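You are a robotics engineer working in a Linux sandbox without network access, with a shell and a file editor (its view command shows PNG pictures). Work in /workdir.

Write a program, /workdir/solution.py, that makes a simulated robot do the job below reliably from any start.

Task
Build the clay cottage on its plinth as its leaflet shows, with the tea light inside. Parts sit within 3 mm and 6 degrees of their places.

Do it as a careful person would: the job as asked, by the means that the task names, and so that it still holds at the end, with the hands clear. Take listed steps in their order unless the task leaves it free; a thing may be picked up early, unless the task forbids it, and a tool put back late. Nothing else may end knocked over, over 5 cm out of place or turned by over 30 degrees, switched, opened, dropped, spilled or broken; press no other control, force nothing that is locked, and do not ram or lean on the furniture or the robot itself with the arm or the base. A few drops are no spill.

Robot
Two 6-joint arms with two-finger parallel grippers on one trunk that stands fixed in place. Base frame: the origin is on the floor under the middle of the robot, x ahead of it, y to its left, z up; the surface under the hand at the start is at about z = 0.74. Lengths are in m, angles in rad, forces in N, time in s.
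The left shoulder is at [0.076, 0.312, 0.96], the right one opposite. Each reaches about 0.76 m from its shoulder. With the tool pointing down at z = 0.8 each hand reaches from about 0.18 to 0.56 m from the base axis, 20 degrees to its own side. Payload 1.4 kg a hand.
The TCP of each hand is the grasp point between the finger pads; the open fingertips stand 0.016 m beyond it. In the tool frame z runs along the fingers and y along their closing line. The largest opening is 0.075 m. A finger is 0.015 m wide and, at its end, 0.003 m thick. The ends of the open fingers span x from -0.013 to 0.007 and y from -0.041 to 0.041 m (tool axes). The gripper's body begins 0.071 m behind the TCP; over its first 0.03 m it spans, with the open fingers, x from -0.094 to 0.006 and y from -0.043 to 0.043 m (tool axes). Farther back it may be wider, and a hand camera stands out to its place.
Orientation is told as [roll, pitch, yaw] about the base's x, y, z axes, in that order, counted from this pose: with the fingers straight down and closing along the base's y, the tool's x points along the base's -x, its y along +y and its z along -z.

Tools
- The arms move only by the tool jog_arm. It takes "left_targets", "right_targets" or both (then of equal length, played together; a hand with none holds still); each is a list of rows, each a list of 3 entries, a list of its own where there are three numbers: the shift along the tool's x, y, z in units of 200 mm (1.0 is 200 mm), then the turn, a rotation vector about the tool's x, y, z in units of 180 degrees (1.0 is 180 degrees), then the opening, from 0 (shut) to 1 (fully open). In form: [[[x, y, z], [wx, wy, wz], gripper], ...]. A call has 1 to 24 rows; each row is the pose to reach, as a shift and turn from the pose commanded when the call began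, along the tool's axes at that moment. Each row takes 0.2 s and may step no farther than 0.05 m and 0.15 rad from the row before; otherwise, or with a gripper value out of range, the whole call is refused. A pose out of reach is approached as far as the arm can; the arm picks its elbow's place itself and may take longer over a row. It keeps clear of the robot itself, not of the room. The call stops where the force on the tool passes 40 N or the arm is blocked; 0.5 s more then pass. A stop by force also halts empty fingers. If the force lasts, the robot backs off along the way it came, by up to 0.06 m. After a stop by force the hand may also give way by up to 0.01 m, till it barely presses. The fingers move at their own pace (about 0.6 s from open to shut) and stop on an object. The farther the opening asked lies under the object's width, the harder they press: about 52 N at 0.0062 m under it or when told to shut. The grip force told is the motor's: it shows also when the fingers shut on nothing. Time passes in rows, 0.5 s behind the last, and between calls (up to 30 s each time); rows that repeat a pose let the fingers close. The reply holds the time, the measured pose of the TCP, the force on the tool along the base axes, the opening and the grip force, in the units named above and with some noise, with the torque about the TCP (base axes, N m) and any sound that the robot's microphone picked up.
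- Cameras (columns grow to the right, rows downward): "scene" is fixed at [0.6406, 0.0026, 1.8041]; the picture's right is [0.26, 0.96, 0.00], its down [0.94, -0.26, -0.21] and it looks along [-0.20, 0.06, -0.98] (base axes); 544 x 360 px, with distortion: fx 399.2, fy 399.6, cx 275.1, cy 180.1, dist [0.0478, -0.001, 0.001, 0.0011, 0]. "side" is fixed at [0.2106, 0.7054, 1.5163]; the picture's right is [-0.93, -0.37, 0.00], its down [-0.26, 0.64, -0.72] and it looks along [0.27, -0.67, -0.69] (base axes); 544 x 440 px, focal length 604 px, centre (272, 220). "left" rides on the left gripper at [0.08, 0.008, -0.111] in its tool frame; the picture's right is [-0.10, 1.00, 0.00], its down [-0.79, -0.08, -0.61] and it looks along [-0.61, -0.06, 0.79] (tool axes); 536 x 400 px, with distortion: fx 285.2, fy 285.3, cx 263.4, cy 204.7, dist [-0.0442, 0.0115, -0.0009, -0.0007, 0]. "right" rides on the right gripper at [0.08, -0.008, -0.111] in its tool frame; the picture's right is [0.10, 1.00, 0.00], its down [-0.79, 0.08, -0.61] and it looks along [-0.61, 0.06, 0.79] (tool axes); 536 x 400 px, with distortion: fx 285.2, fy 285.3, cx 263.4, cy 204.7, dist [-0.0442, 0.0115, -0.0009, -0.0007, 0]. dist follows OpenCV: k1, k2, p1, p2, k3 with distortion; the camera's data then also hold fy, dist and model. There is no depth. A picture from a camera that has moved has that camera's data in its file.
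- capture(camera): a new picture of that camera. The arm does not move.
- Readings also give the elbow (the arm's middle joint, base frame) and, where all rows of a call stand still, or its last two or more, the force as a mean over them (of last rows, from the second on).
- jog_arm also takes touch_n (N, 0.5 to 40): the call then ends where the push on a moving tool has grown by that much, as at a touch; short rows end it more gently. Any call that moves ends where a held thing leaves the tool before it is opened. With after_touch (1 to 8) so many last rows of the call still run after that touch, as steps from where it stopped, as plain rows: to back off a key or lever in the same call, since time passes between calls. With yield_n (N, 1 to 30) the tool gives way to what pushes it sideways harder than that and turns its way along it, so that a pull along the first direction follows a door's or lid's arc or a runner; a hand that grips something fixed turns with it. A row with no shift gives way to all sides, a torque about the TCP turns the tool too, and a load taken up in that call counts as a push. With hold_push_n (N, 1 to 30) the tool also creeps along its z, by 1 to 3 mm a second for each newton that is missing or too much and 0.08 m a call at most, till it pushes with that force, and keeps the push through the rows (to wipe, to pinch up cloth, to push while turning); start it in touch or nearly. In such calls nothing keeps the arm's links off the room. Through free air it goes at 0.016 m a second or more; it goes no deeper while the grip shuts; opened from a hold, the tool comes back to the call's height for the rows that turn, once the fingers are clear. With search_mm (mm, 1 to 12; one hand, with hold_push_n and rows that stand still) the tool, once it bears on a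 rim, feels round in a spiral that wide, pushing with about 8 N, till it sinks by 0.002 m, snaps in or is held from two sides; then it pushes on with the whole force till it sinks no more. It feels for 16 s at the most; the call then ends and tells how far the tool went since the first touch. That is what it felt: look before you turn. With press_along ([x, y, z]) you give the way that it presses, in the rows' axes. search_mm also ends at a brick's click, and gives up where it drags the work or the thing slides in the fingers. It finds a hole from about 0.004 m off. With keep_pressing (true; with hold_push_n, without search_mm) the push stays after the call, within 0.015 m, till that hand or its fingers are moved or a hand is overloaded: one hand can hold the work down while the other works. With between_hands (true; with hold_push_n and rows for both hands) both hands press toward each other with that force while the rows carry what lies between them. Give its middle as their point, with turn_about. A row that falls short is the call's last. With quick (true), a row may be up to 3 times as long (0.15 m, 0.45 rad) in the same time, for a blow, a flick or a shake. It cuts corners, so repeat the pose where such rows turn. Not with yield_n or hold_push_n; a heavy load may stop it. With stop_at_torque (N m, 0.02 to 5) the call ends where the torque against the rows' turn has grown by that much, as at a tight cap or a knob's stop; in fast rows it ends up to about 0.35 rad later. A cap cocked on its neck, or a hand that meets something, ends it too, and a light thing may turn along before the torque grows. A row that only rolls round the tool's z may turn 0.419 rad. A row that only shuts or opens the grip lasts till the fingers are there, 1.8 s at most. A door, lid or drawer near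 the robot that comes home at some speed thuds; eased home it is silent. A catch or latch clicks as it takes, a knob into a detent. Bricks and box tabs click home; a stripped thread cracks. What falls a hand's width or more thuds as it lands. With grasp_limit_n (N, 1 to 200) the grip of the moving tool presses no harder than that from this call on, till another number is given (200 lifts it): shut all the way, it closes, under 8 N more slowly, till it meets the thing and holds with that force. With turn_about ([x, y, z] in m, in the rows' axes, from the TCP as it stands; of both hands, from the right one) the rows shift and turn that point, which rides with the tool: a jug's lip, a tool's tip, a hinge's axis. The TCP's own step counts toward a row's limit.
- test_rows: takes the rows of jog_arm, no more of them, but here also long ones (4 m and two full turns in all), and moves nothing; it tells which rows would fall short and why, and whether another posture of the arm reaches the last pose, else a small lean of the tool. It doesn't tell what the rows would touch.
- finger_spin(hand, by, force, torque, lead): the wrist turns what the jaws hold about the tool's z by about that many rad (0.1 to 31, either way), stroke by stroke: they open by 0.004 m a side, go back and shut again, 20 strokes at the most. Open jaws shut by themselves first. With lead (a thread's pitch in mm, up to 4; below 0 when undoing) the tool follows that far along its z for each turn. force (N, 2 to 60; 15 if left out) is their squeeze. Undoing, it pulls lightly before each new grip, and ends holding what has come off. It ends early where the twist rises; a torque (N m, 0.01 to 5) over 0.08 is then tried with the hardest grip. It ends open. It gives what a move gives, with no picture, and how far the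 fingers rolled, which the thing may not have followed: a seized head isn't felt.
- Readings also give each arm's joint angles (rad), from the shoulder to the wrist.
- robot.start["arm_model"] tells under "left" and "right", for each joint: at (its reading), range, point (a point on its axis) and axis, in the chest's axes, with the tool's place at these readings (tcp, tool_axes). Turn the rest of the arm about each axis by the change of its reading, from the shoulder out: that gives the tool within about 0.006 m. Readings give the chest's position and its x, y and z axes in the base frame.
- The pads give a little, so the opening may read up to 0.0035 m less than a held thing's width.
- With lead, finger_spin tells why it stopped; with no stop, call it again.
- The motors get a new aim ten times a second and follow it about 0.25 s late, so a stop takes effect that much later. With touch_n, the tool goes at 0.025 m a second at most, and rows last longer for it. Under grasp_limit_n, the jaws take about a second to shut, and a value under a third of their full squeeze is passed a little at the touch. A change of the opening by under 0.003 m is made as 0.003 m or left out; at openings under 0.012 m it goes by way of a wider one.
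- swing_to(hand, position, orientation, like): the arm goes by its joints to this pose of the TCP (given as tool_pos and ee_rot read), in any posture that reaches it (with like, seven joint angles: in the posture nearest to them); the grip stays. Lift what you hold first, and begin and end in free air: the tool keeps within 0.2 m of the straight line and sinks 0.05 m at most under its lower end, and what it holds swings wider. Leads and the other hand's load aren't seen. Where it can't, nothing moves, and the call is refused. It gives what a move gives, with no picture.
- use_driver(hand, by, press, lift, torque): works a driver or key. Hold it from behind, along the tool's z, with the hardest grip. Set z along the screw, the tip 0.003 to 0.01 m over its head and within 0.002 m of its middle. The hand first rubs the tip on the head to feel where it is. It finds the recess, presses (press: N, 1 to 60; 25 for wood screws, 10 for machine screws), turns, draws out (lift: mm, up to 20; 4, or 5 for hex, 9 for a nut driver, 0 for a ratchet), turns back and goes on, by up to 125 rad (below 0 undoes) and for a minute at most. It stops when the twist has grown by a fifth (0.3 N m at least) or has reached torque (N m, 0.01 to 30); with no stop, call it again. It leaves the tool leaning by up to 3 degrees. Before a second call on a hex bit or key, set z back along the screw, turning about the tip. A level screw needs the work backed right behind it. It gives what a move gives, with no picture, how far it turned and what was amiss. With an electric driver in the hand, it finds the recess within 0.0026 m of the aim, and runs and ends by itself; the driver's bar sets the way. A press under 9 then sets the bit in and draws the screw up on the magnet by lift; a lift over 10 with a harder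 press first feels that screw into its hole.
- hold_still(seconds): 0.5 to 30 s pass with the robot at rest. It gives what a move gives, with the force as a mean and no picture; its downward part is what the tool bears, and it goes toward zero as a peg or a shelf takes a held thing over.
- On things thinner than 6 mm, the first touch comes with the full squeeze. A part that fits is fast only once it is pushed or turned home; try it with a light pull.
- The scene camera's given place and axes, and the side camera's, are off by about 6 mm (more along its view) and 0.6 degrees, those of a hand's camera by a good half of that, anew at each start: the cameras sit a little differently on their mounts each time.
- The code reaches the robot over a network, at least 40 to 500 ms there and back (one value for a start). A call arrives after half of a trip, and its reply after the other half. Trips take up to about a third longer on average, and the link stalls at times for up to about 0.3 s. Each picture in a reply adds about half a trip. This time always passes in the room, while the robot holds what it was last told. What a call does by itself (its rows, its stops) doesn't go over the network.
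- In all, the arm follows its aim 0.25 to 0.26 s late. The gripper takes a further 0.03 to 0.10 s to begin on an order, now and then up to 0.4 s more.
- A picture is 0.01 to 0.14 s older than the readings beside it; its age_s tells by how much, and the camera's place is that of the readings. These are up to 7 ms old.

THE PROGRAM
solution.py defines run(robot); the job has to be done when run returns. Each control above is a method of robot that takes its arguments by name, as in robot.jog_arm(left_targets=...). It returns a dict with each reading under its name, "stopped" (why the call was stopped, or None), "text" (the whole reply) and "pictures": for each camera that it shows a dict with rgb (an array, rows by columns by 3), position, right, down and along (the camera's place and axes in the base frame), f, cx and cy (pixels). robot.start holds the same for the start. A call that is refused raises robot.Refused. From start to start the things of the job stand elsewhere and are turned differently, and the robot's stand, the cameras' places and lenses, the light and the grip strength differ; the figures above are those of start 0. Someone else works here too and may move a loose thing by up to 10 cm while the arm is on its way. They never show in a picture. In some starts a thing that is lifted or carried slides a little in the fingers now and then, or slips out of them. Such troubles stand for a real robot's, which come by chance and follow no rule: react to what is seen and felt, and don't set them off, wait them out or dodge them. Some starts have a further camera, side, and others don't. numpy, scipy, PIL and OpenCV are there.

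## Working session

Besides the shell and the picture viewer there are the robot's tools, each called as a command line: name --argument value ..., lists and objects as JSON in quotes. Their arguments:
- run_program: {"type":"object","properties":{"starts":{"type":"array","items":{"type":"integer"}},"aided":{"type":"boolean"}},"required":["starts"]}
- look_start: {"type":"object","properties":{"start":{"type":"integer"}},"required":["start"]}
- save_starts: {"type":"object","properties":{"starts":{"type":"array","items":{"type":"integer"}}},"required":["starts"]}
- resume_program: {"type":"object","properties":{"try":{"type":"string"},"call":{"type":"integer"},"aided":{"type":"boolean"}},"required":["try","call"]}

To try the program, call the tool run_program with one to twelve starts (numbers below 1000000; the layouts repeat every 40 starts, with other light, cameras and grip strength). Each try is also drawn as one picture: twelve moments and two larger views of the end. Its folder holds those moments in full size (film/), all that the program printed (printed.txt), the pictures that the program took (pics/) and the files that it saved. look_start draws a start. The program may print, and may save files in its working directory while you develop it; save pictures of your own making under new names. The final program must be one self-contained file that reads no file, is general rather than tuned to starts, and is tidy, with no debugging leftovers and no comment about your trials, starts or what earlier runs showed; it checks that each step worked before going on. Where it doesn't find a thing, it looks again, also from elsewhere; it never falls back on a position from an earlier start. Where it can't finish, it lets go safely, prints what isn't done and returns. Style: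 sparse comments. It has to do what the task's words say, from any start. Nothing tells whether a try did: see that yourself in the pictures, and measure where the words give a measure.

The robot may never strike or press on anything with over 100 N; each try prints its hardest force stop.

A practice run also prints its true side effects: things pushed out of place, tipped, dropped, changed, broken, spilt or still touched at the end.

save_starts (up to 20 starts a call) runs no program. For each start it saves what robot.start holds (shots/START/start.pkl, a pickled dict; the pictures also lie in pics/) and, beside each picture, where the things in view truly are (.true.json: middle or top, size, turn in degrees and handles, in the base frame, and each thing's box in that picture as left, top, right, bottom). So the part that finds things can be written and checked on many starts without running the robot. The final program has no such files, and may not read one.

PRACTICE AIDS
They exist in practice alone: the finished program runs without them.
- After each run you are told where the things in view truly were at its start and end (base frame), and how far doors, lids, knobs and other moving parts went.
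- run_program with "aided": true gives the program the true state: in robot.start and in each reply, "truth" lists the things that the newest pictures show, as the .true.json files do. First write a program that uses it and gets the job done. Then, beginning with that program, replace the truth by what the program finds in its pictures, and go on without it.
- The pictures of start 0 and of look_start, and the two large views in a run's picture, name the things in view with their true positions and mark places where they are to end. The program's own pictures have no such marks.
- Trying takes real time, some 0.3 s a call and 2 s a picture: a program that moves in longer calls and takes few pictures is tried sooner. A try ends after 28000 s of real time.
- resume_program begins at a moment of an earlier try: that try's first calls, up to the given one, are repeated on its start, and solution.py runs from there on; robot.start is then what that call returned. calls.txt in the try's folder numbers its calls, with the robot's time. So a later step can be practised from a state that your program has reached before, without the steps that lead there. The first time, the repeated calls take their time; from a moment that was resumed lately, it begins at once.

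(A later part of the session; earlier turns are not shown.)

View /workdir/v/a.png

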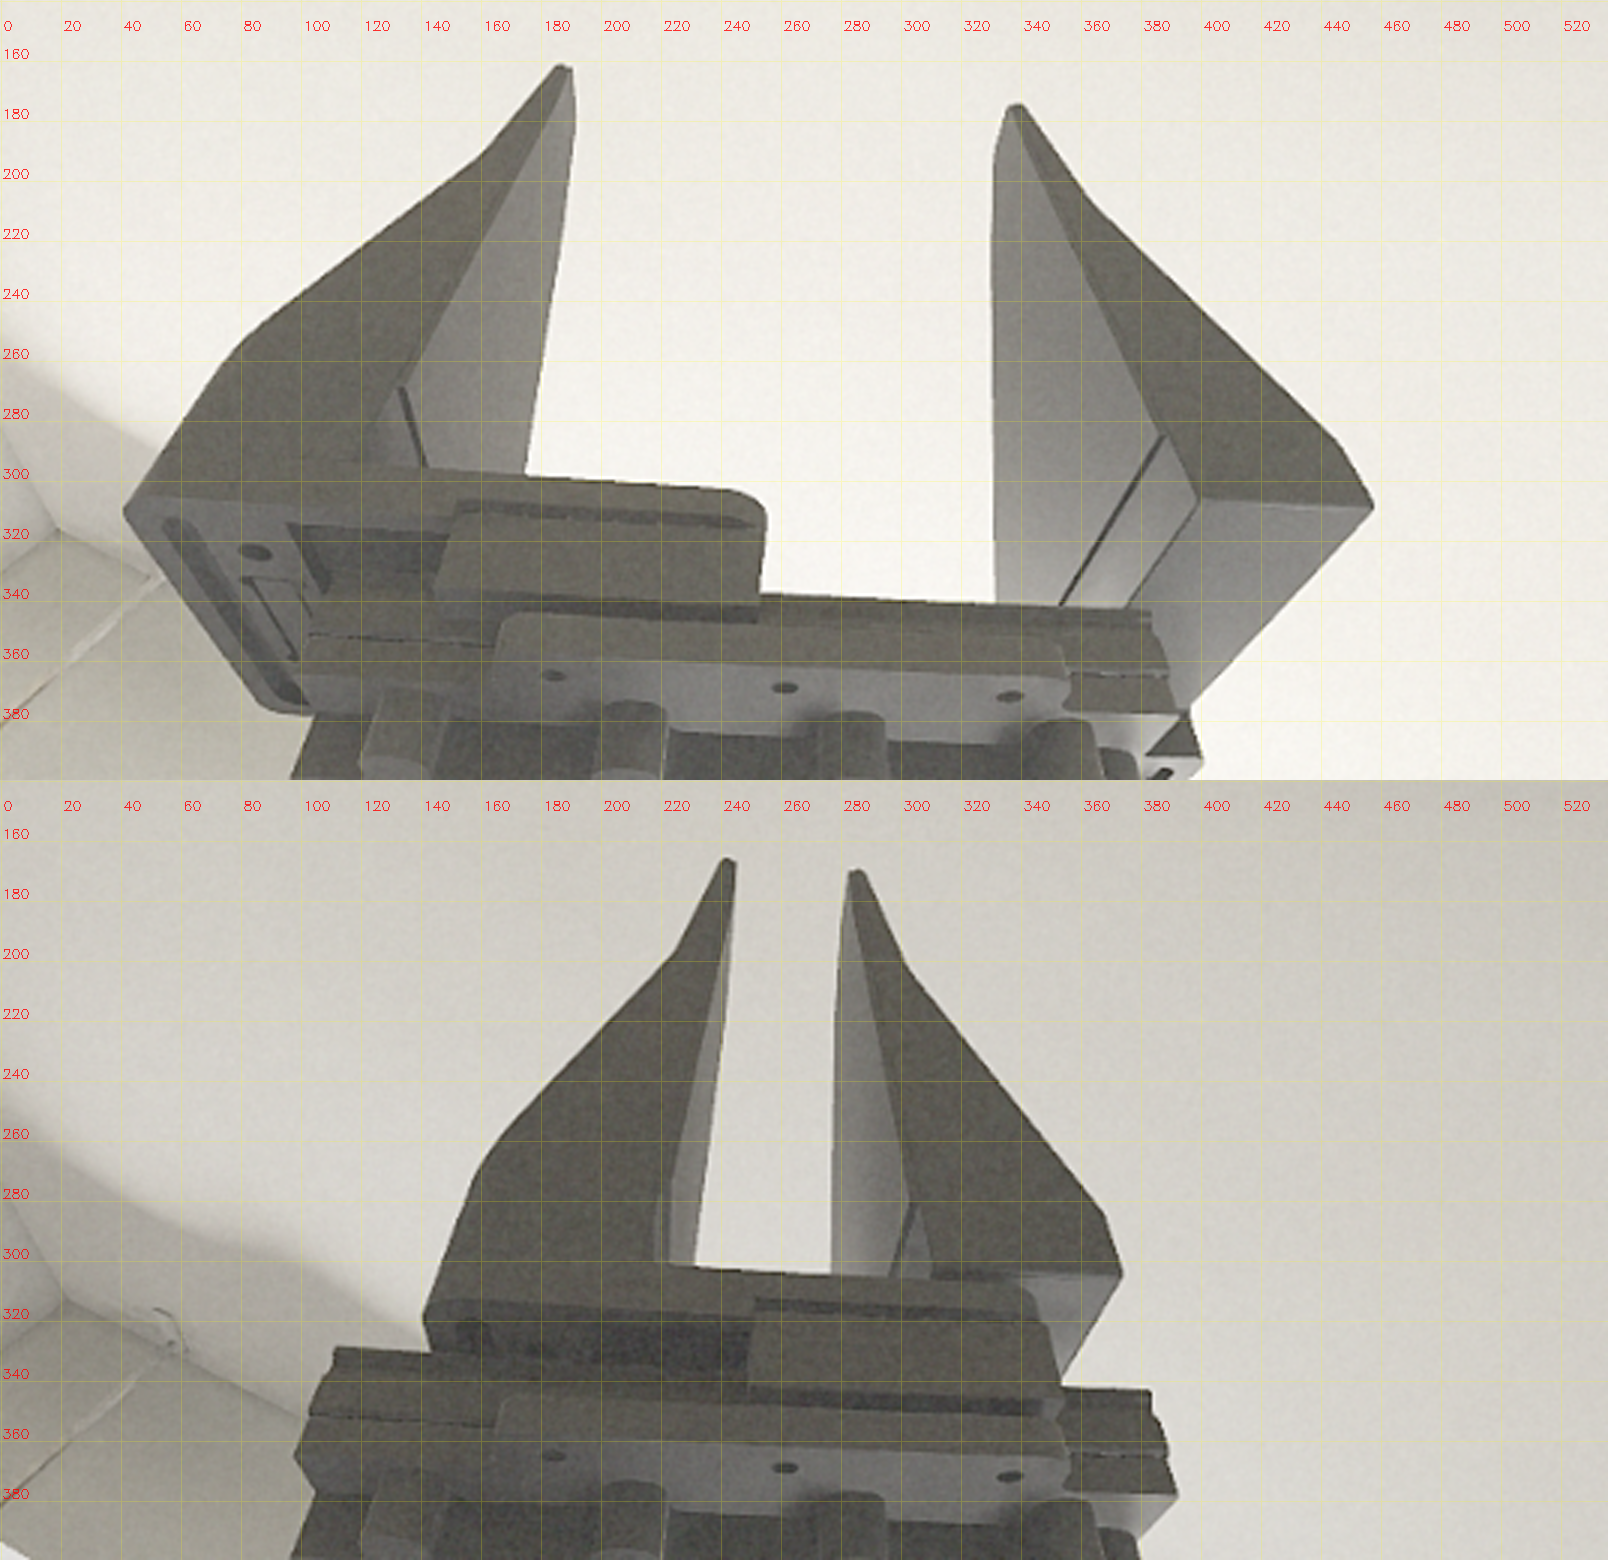

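```bash
cd /workdir && ls -la . src exp runs && cat src/kin0.py
```

```text
.:
total 84
drwxr-xr-x  9 agent agent 4096 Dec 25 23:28 .
drwxr-xr-x 22 root  root  4096 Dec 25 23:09 ..
-rw-r--r--  1 agent agent  392 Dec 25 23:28 calib0.py
-rw-r--r--  1 agent agent 1303 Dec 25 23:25 dev0.py
-rw-r--r--  1 agent agent 2464 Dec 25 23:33 dev1.py
drwxr-xr-x  2 agent agent 4096 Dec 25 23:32 exp
-rw-r--r--  1 agent agent 1950 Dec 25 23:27 fitkin.py
-rw-r--r--  1 agent agent 3577 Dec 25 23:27 fitpl.py
-rw-r--r--  1 agent agent  932 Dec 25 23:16 lay.py
-rw-r--r--  1 agent agent  657 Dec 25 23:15 mont.py
drwxr-xr-x  2 agent agent 4096 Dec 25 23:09 pics
-rw-r--r--  1 agent agent 7359 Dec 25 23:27 plfit.pkl
drwxr-xr-x  8 agent agent 4096 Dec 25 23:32 runs
drwxr-xr-x 42 agent agent 4096 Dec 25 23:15 shots
-rw-r--r--  1 agent agent 6556 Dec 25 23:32 solution.py
drwxr-xr-x  2 agent agent 4096 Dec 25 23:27 src
drwxr-xr-x  3 agent agent 4096 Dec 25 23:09 start0
drwxr-xr-x  2 agent agent 4096 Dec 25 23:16 v

exp:
total 28
drwxr-xr-x 2 agent agent 4096 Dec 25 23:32 .
drwxr-xr-x 9 agent agent 4096 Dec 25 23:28 ..
-rw-r--r-- 1 agent agent 1651 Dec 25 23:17 e1.py
-rw-r--r-- 1 agent agent  823 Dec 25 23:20 e2.py
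-rw-r--r-- 1 agent agent 1291 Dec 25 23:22 e3.py
-rw-r--r-- 1 agent agent 2235 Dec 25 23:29 e4.py
-rw-r--r-- 1 agent agent 1960 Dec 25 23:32 e5.py

runs:
total 32
drwxr-xr-x 8 agent agent 4096 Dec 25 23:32 .
drwxr-xr-x 9 agent agent 4096 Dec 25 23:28 ..
drwxr-xr-x 3 agent agent 4096 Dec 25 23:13 002_start1
drwxr-xr-x 4 agent agent 4096 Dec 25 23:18 004_start0
drwxr-xr-x 4 agent agent 4096 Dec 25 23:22 005_start0
drwxr-xr-x 4 agent agent 4096 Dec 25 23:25 006_start38
drwxr-xr-x 4 agent agent 4096 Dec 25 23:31 007_start38
drwxr-xr-x 4 agent agent 4096 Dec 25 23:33 008_start38

src:
total 28
drwxr-xr-x 2 agent agent 4096 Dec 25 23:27 .
drwxr-xr-x 9 agent agent 4096 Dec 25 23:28 ..
-rw-r--r-- 1 agent agent 1533 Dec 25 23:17 base0.py
-rw-r--r-- 1 agent agent 7970 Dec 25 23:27 geo.py
-rw-r--r-- 1 agent agent 4596 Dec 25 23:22 kin0.py
import numpy as np, cv2, pickle, time
from scipy.spatial.transform import Rotation as Rot
np.set_printoptions(precision=4,suppress=True,linewidth=170)
R0=np.diag([-1.,1,-1])
def rv(v): return cv2.Rodrigues(np.array(v,float))[0]
def logr(R): return Rot.from_matrix(R).as_rotvec()
def rz(a): c,s=np.cos(a),np.sin(a);return np.array([[c,-s,0],[s,c,0],[0,0,1.]])
def ry(a): c,s=np.cos(a),np.sin(a);return np.array([[c,0,s],[0,1.,0],[-s,0,c]])
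def rx(a): c,s=np.cos(a),np.sin(a);return np.array([[1.,0,0],[0,c,-s],[0,s,c]])
def rpy(e): return rz(e[2])@ry(e[1])@rx(e[0])@R0
def pose(p=(0,0,0),R=None):
    T=np.eye(4);T[:3,3]=p
    if R is not None: T[:3,:3]=R
    return T
def inv(T): return pose(-T[:3,:3].T@T[:3,3],T[:3,:3].T)
def tool(p,yaw=0,pitch=0,roll=0): return pose(p,rz(np.radians(yaw))@ry(-np.radians(pitch))@rx(np.radians(roll))@R0)
SG={'left':1,'right':-1}
LO=np.array([-2.583,-1.536,0.035,-1.536,0.035,-2.059]);HI=np.array([3.019,2.059,3.054,1.536,3.107,2.059])
def frames(s,q):
    F=[pose((0.06,0.3*s,0.96),rz(-s*q[0]))]
    F.append(F[-1]@pose((0.02,0,0),ry(q[1])))
    F.append(F[-1]@pose((0,0,0.264),ry(q[2])))
    F.append(F[-1]@pose((-0.06,0,0.245),ry(q[3])))
    F.append(F[-1]@pose((0,0,0.074),rx(-s*q[4])))
    F.append(F[-1]@pose((0,0,0),ry(q[5])))
    F.append(F[-1]@pose((0.044,-0.1663*s,0),np.array([[1.,0,0],[0,0,-s],[0,s,0]])))
    return F
def fk(s,q): return frames(s,q)[-1]
def ik(s,T):
    R=T[:3,:3];W=T[:3,3]-R@[0.044,0,0.1663]-[0.06,0.3*s,0.96]
    az=np.arctan2(W[1],W[0])
    M=rz(-az)@R@np.array([[1.,0,0],[0,0,s],[0,-s,0]])
    q5=np.arccos(np.clip(M[1,1],-1,1))
    th=np.arctan2(-s*M[0,1],-s*M[2,1]);q6=np.arctan2(-s*M[1,0],s*M[1,2])
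    th=(th+np.pi/2)%(2*np.pi)-np.pi/2
    x=np.hypot(W[0],W[1])-0.02-0.074*np.sin(th);z=W[2]-0.074*np.cos(th)
    a,b,o=0.264,np.hypot(0.06,0.245),np.arctan2(0.06,0.245)
    c=(x*x+z*z-a*a-b*b)/(2*a*b)
    if abs(c)>=1: return None
    e=np.arccos(c);q2=np.arctan2(x,z)-np.arctan2(b*np.sin(e),a+b*c)
    q=np.array([-s*az,q2,e+o,th-q2-e-o,q5,q6])
    return q if np.all(q>LO) and np.all(q<HI) else None
def axes(s): return np.array([[0,0,-s],[0,1,0],[0,1,0],[0,1,0],[-s,0,0],[0,1,0]],float)
def jac(s,q):
    F=frames(s,q);p=F[-1][:3,3];A=axes(s);J=np.zeros((6,6))
    for j in range(6):
        a=F[j][:3,:3]@A[j];J[:3,j]=np.cross(a,p-F[j][:3,3]);J[3:,j]=a
    return J
def qread(r,side): return np.delete(np.array(r[side+'_joint angles']),2)
def tread(r,side): return pose(r[side+'_tool_pos'],rpy(r[side+'_ee_rot']))
class Arm:
    def __init__(s,robot,side):
        s.r=robot;s.side=side;s.s=SG[side];s.last=robot.start;s.T=tread(s.last,side);s.g=1.0
    def rows(s,Ts,gs):
        I=inv(s.T);return [[list((I@T)[:3,3]/0.2),list(logr((I@T)[:3,:3])/np.pi),float(g)] for T,g in zip(Ts,gs)]
    def play(s,Ts,gs=None,**kw):
        gs=gs or [s.g]*len(Ts)
        for i in range(0,len(Ts),24):
            s.last=s.r.jog_arm(**{s.side+'_targets':s.rows(Ts[i:i+24],gs[i:i+24])},**kw)
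            s.T=Ts[i:i+24][-1];s.g=gs[i:i+24][-1]
            if s.last['stopped']: print('STOP',s.last['stopped']);break
        return s.last
    def line(s,T,step=0.035,rstep=0.13):
        d=T[:3,3]-s.T[:3,3];w=logr(s.T[:3,:3].T@T[:3,:3])
        n=max(1,int(np.ceil(max(np.linalg.norm(d)/step,np.linalg.norm(w)/rstep))))
        return [pose(s.T[:3,3]+d*k/n,s.T[:3,:3]@rv(w*k/n)) for k in range(1,n+1)]
    def go(s,T,g=None,hold=0,step=0.035,**kw):
        if g is not None: s.g=g
        Ts=s.line(T,step)
        if any(ik(s.s,t) is None for t in Ts): print('unreachable',s.side,T[:3,3]);return None
        return s.play(Ts+[T]*hold,**kw)
    def swing(s,T):
        e=Rot.from_matrix(T[:3,:3]@R0).as_euler('xyz')
        s.last=s.r.swing_to(hand=s.side,position=list(T[:3,3]),orientation=list(e));s.T=T
        return s.last
def camx(s):
    R=np.array([[-0.0972*s,0.9953,0],[-0.7868,-0.0769*s,-0.6124],[-0.6095,-0.0595*s,0.7905]]).T
    u,_,v=np.linalg.svd(R);return pose((0.08,0.0077*s,-0.111),u@v)
def lookat(s,pt,dist,yaw,pitch,roll=0,up=12):
    T=tool([0,0,0],yaw,pitch,roll);C=T@camx(s)
    d=C[:3,:3]@[0,-np.sin(np.radians(up)),np.cos(np.radians(up))]
    T[:3,3]=np.array(pt)-d*dist-C[:3,3];return T
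def lowest(T):
    P=np.array([[0,0.041,0.016],[0,-0.041,0.016],[-0.094,0.06,-0.06],[-0.094,-0.06,-0.06],[0.1,0,-0.1],[0,0.07,-0.06],[0,-0.07,-0.06]])
    return (P@T[:3,:3].T+T[:3,3])[:,2].min()
def jmove(a,T,zsafe=0.9):
    q0=ik(a.s,a.T);q1=ik(a.s,T)
    n=int(np.ceil(max(np.abs(q1-q0).max()/0.07,np.linalg.norm(T[:3,3]-a.T[:3,3])/0.025,1)))
    Ts=[fk(a.s,q0+(q1-q0)*k/n) for k in range(1,n+1)]
    return a.play(Ts)
```

```bash
cd /workdir && cat src/geo.py && cat dev0.py dev1.py lay.py mont.py
```

```text
# ---------------------------------------------------------------- solids and drawing

class Model:
    """Flat-faced solids, with sample points along their edges."""

    def __init__(self):
        self.verts, self.faces, self.mats = [], [], []

    def _ring(self, pts, T):
        first = len(self.verts)
        self.verts += list(pts if T is None else app(T, pts))
        return list(range(first, first + len(pts)))

    def _face(self, loops, mat):
        self.faces.append(loops)
        self.mats.append(mat)

    def _band(self, low, high, mat):
        for i in range(len(low)):
            j = (i + 1) % len(low)
            self._face([[low[i], low[j], high[j], high[i]]], mat)

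    def _level(self, poly, z, T):
        poly = np.array(poly, float)
        if np.sum(poly[:, 0] * np.roll(poly[:, 1], -1) - poly[:, 1] * np.roll(poly[:, 0], -1)) < 0:
            poly = poly[::-1]
        return self._ring(np.c_[poly, np.full(len(poly), z)] * MM, T)

    def _top(self, ring, z, pockets, mat, T):
        loops = [ring]
        for poly, depth, *island in pockets:
            rim, floor = self._level(poly, z, T), self._level(poly, z - depth, T)
            self._band(floor[::-1], rim[::-1], mat)
            loops.append(rim[::-1])
            if island:
                foot, head = self._level(island[0], z - depth, T), self._level(island[0], z, T)
                self._band(foot, head, mat)
                self._face([floor, foot[::-1]], mat)
                self._top(head, z, island[1], mat, T)
            else:
                self._face([floor], mat)
        self._face(loops, mat)
        return loops

    def prism(self, poly, z0, z1, mat, holes=(), pockets=(), T=None):
        low, high = self._level(poly, z0, T), self._level(poly, z1, T)
        self._band(low, high, mat)
        bottom, top = [low[::-1]], self._top(high, z1, pockets, mat, T)
        for hole in holes:
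            a, b = self._level(hole, z0, T), self._level(hole, z1, T)
            self._band(a[::-1], b[::-1], mat)
            bottom.append(a)
            top.append(b[::-1])
        self._face(bottom, mat)
        return self

    def lathe(self, profile, mat, sides=20):
        rings = [self._level(circle(0, 0, r, sides), z, None) for r, z in profile]
        for low, high in zip(rings, rings[1:]):
            self._band(low, high, mat)
        self._face([rings[0][::-1]], mat)
        self._face([rings[-1]], mat)
        return self

    def hull(self, pts, mat):
        index = self._ring(np.array(pts, float) * MM, None)
        hull = ConvexHull(pts)
        for tri, plane in zip(hull.simplices, hull.equations):
            a, b, c = np.array(pts, float)[tri]
            self._face([[index[i] for i in (tri if np.cross(b - a, c - a) @ plane[:3] > 0 else tri[::-1])]], mat)
        return self

    def done(self, spacing=2.0):
        V = self.verts = np.array(self.verts)
        self.mats = np.array(self.mats)
        normals = np.array([np.cross(V[f[0]], np.roll(V[f[0]], -1, 0)).sum(0) for f in self.faces])
        self.normals = normals / np.linalg.norm(normals, axis=1)[:, None].clip(1e-15)
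        self.anchor = np.array([f[0][0] for f in self.faces])
        owner = {(a, b): k for k, f in enumerate(self.faces) for loop in f for a, b in zip(loop, loop[1:] + loop[:1])}
        rows = []
        for (a, b), k in owner.items():
            if a < b and self.normals[k] @ self.normals[owner[b, a]] < 0.9999:
                n = max(1, round(np.linalg.norm(V[b] - V[a]) / (spacing * MM)))
                rows += [(a, b, k, owner[b, a], (i + 0.5) / n) for i in range(n)]
        rows = np.array(rows)
        self.ends, self.sides, self.share = rows[:, :2].astype(int), rows[:, 2:4].astype(int), rows[:, 4:]
        along = V[self.ends[:, 1]] - V[self.ends[:, 0]]
        self.points = V[self.ends[:, 0]] + self.share * along
        self.tangents = along / np.linalg.norm(along, axis=1)[:, None].clip(1e-12)
        self.sharp = (self.normals[self.sides[:, 0]] * self.normals[self.sides[:, 1]]).sum(1) < 0.75
        return self


def circle(x, y, r, sides=20, ry=None):
    a = np.arange(sides) * 2 * np.pi / sides
    return np.c_[x + r * np.cos(a), y + (ry or r) * np.sin(a)]


def box(x0, x1, y0, y1):
    return [(x0, y0), (x1, y0), (x1, y1), (x0, y1)]


def rounded(hx, hy, r, steps=6):
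    return [(sx * (hx - r) + r * np.cos(a), sy * (hy - r) + r * np.sin(a))
            for k, (sx, sy) in enumerate([(1, 1), (-1, 1), (-1, -1), (1, -1)])
            for a in np.linspace(k, k + 1, steps + 1) * np.pi / 2]


def mirrored(half):
    return list(half) + [(-x, y) for x, y in half[::-1] if x > 0]


class Lens:
    """A camera's optics. Pixels are those of the ideal pinhole unless `bend` is applied."""

    def __init__(self, pic):
        self.f = np.array([pic['f'], pic.get('fy', pic['f'])], float)
        self.c = np.array([pic['cx'], pic['cy']], float)
        self.dist = np.array(pic.get('dist', np.zeros(5)), float)
        self.h, self.w = pic['rgb'].shape[:2]

    def pixel(self, X):
        return X[..., :2] / X[..., 2:].clip(1e-3) * self.f + self.c

    def bend(self, uv):
        k1, k2, p1, p2, k3 = self.dist
        x, y = np.moveaxis((uv - self.c) / self.f, -1, 0)
        r = np.minimum(x * x + y * y, 2.5)
        xy = np.stack([x * k + 2 * p1 * x * y + p2 * (r + 2 * x * x), y * k + p1 * (r + 2 * y * y) + 2 * p2 * x * y], -1)
        return xy * self.f + self.c + PIXEL_SHIFT

    def inside(self, uv, margin):
        return (uv[..., 0] > margin) & (uv[..., 0] < self.w - 1 - margin) & (uv[..., 1] > margin) & (uv[..., 1] < self.h - 1 - margin)

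    def sample(self, image, uv):
        at = self.bend(uv).astype(np.float32)
        return cv2.remap(image, at[..., 0], at[..., 1], cv2.INTER_LINEAR, borderMode=cv2.BORDER_REPLICATE)


def clip_near(P, near=0.012):
    out = []
    for a, b in zip(P, np.roll(P, -1, 0)):
        if a[2] >= near:
            out.append(a)
        if (a[2] >= near) != (b[2] >= near):
            out.append(a + (b - a) * (near - a[2]) / (b[2] - a[2]))
    return np.array(out).reshape(-1, 3)


def draw(lens, items):
    """Inverse depth, item number and face number per pixel, for (model, pose in the camera) items."""
    near = np.zeros((lens.h, lens.w), np.float32)
    item = np.full((lens.h, lens.w), -1, np.int16)
    face = np.zeros((lens.h, lens.w), np.int16)
    xs = ((np.arange(lens.w) - lens.c[0]) / lens.f[0]).astype(np.float32)
    ys = ((np.arange(lens.h) - lens.c[1]) / lens.f[1]).astype(np.float32)[:, None]
    for k, (model, T) in enumerate(items):
        V = app(T, model.verts)
        uv = lens.pixel(V)
        whole = V[:, 2].min() > 0.012
        if V[:, 2].max() < 0.012 or (whole and ((uv.max(0) < 0).any() or (uv.min(0) > (lens.w, lens.h)).any())):
            continue
        N = model.normals @ T[:3, :3].T
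        offset = (N * V[model.anchor]).sum(1)
        for j in np.flatnonzero(offset < -1e-6):
            loops = [uv[loop] if whole else lens.pixel(clip_near(V[loop])) for loop in model.faces[j]]
            if len(loops[0]) < 3:
                continue
            lo, hi = loops[0].min(0), loops[0].max(0)
            x0, y0 = max(int(lo[0]), 0), max(int(lo[1]), 0)
            x1, y1 = min(int(hi[0]) + 2, lens.w), min(int(hi[1]) + 2, lens.h)
            if x1 <= x0 or y1 <= y0:
                continue
            mask = np.zeros((y1 - y0, x1 - x0), np.uint8)
            cv2.fillPoly(mask, [np.int32((p - (x0, y0)) * 16) for p in loops if len(p) > 2], 1, shift=4)
            a, b, c = np.float32(N[j] / offset[j])
            closest = 1 / max(V[model.faces[j][0], 2].min(), 0.012)
            here = np.minimum(a * xs[x0:x1] + b * ys[y0:y1] + c, closest)
            win = np.s_[y0:y1, x0:x1]
            hit = (mask > 0) & (here > near[win])
            near[win][hit] = here[hit]
            item[win][hit] = k
            face[win][hit] = j
    return near, item, face
exec(open('/workdir/src/kin0.py').read())
from mont import mont
def campose(p):
    u,_,v=np.linalg.svd(np.c_[p['right'],p['down'],p['along']]);return pose(p['position'],u@v)
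def proj(p,Xc):
    z=np.maximum(Xc[...,2],1e-3);x=Xc[...,0]/z;y=Xc[...,1]/z
    k1,k2,p1,p2,k3=p.get('dist',np.zeros(5));r=np.minimum(x*x+y*y,3);k=1+r*(k1+r*(k2+r*k3))
    return np.stack([p['f']*(x*k+2*p1*x*y+p2*(r+2*x*x))+p['cx'],p.get('fy',p['f'])*(y*k+p1*(r+2*y*y)+2*p2*x*y)+p['cy']],-1)
def app(T,X): return np.asarray(X,float)@T[:3,:3].T+T[:3,3]
def rect(p,Tco,x0,x1,y0,y1,res,z=0):
    X,Y=np.meshgrid(np.arange(x0,x1,res),np.arange(y1,y0,-res))
    uv=proj(p,app(Tco,np.stack([X,Y,0*X+z],-1))).astype(np.float32)
    return cv2.remap(p['rgb'][...,::-1],uv[...,0],uv[...,1],cv2.INTER_CUBIC)
def grid(im,x0,y1,res,step=0.01):
    h,w=im.shape[:2];o=im.copy()
    for k in range(int(np.ceil(x0/step)),int((x0+w*res)/step)+1):
        u=int(round((k*step-x0)/res));cv2.line(o,(u,0),(u,h),(255,0,255),1);cv2.putText(im,str(round(k*step*1000)),(u+2,12),0,0.4,(0,0,255),1)
    for k in range(int(np.ceil((y1-h*res)/step)),int(y1/step)+1):
        v=int(round((y1-k*step)/res));cv2.line(o,(0,v),(w,v),(255,0,255),1);cv2.putText(im,str(round(k*step*1000)),(2,v-2),0,0.4,(0,0,255),1)
    return cv2.addWeighted(im,0.75,o,0.25,0)
exec(open('/workdir/dev0.py').read())
from scipy.spatial import ConvexHull
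from scipy.ndimage import gaussian_filter1d
MM=1e-3;PIXEL_SHIFT=0.0
exec(open('/workdir/src/geo.py').read())
def vis(lens,items,k,buf=None,tol=0.002):
    near,item,face=buf or draw(lens,items)
    m,T=items[k];X=app(T,m.points);N=m.normals@T[:3,:3].T
    fr=np.stack([(N[m.sides[:,i]]*X).sum(1)<0 for i in (0,1)],1)
    uv=lens.pixel(X);t=lens.pixel(X+1e-4*m.tangents@T[:3,:3].T)-uv;L=np.linalg.norm(t,axis=1);t/=L[:,None].clip(1e-9)
    ok=((fr[:,0]!=fr[:,1])|(fr.all(1)&m.sharp))&lens.inside(uv,4)&(X[:,2]>0.02)&(L>0.2e-4*lens.f[0]/X[:,2])
    i=np.flatnonzero(ok);n=np.c_[t[i,1],-t[i,0]]
    far=cv2.erode(near,np.ones((3,3)))
    px=np.round(uv[i]).astype(int);ok=far[px[:,1],px[:,0]]<1/(X[i,2]-tol)
    return i[ok],uv[i][ok],n[ok],fr[i][ok]
def profiles(lens,img,uv,n,R,w=1.5):
    s=np.arange(-R,R+0.01,0.5);t=np.c_[-n[:,1],n[:,0]]
    return s,np.mean([lens.sample(img,uv[:,None]+s[None,:,None]*n[:,None]+o*t[:,None]) for o in (-w,-w/2,0,w/2,w)],0)
def cands(s,P,K=4):
    G=gaussian_filter1d(P,1.3,axis=1,order=1)*2;M=np.linalg.norm(G,axis=2)
    pk=np.zeros_like(M);pk[:,3:-3]=M[:,3:-3]*((M[:,3:-3]>M[:,2:-4])&(M[:,3:-3]>=M[:,4:-2]))
    j=np.argsort(-pk,1)[:,:K].clip(1,len(s)-2);r=np.arange(len(M))[:,None]
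    a,b,c=M[r,j-1],M[r,j],M[r,j+1]
    d=s[j]+0.5*(0.5*(a-c)/np.minimum(a-2*b+c,-1e-6)).clip(-1,1)
    return d,pk[r,j],G[r,j],P[r,(j-5).clip(0)],P[r,(j+5).clip(0,len(s)-1)]
def jpose(lens,X,n):
    g=np.c_[n*lens.f/X[:,2:],-(n*lens.f*X[:,:2]).sum(1)/X[:,2]**2]
    return g,np.c_[g,np.cross(X,g)]
def se3(x): return pose(x[:3],rv(x[3:]))
def overlay(p,items,scale=2,col=(0,0,255),crop=None,flip=True):
    lens=Lens(p);im=cv2.resize(p['rgb'][...,::-1],None,fx=scale,fy=scale,interpolation=cv2.INTER_CUBIC);buf=draw(lens,items)
    for k in range(len(items)):
        i,uv,n,fr=vis(lens,items,k,buf)
        for u in lens.bend(uv): cv2.circle(im,tuple(np.int32(((u+0.5)*scale-0.5)*16)),14,col,-1,cv2.LINE_AA,4)
    if crop is not None:
        c=lens.bend(lens.pixel(np.array(crop[0])));r=crop[1]
        im=cv2.getRectSubPix(im,(int(2*r*scale),int(2*r*scale)),tuple((c*scale).astype(float)))
    return im[::-1,::-1].copy() if flip else im
import json,glob
def loadpic(f):
    p=json.load(open(f[:-4]+'.json'));p['rgb']=cv2.imread(f)[...,::-1].copy();return p
def runpics(d): return [(f.split('_')[-1][:-4],loadpic(f)) for f in sorted(glob.glob(d+'/pics/*.png'))[4:]]
import json,glob,pickle,numpy as np
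def truth(s):
    T={}
    for f in glob.glob(f'shots/{s}/pics/*.true.json'):
        for t in json.load(open(f))['things']:
            k=t['name']
            T.setdefault(k,[])
            if not any(np.allclose(t['centre'],u['centre']) for u in T[k]): T[k].append(t)
    return T
if __name__=='__main__':
  names=set();keys=set()
  for s in range(40):
    T=truth(s);names|=set(T)
    for v in T.values():
        for t in v: keys|=set(t)
    d=pickle.load(open(f'shots/{s}/start.pkl','rb'))
    f=lambda n:' '.join('(%.3f %.3f %4d)'%(*t['centre'][:2],t['yaw']) for t in T.get(n,[]))
    print(s,'PL',f('cottage plinth'),'SB',f('slotted board'),'PB',f('peg board'),'TL',f('battery tea light'),'RF',f('roof half'),T['cottage plinth'][0]['foot_top_z'], list(d['pictures']))
  print(names,keys)
  for n in names:
    print(n,set(tuple(t['size']) for s in range(40) for t in truth(s).get(n,[])))
import sys,cv2,numpy as np
def mont(files,out,cols=2,scale=1.0):
    ims=[cv2.imread(f) if isinstance(f,str) else f for f in files]
    ims=[i for i in ims if i is not None]
    ims=[cv2.resize(i,None,fx=scale,fy=scale,interpolation=cv2.INTER_CUBIC if scale>1 else cv2.INTER_AREA) for i in ims]
    h=max(i.shape[0] for i in ims);w=max(i.shape[1] for i in ims)
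    rows=(len(ims)+cols-1)//cols
    o=np.zeros((rows*h,cols*w,3),np.uint8)
    for k,i in enumerate(ims):
        r,c=divmod(k,cols);o[r*h:r*h+i.shape[0],c*w:c*w+i.shape[1]]=i
    cv2.imwrite(out,o)
if __name__=='__main__':
    mont(sys.argv[4:],sys.argv[1],int(sys.argv[2]),float(sys.argv[3]))
```

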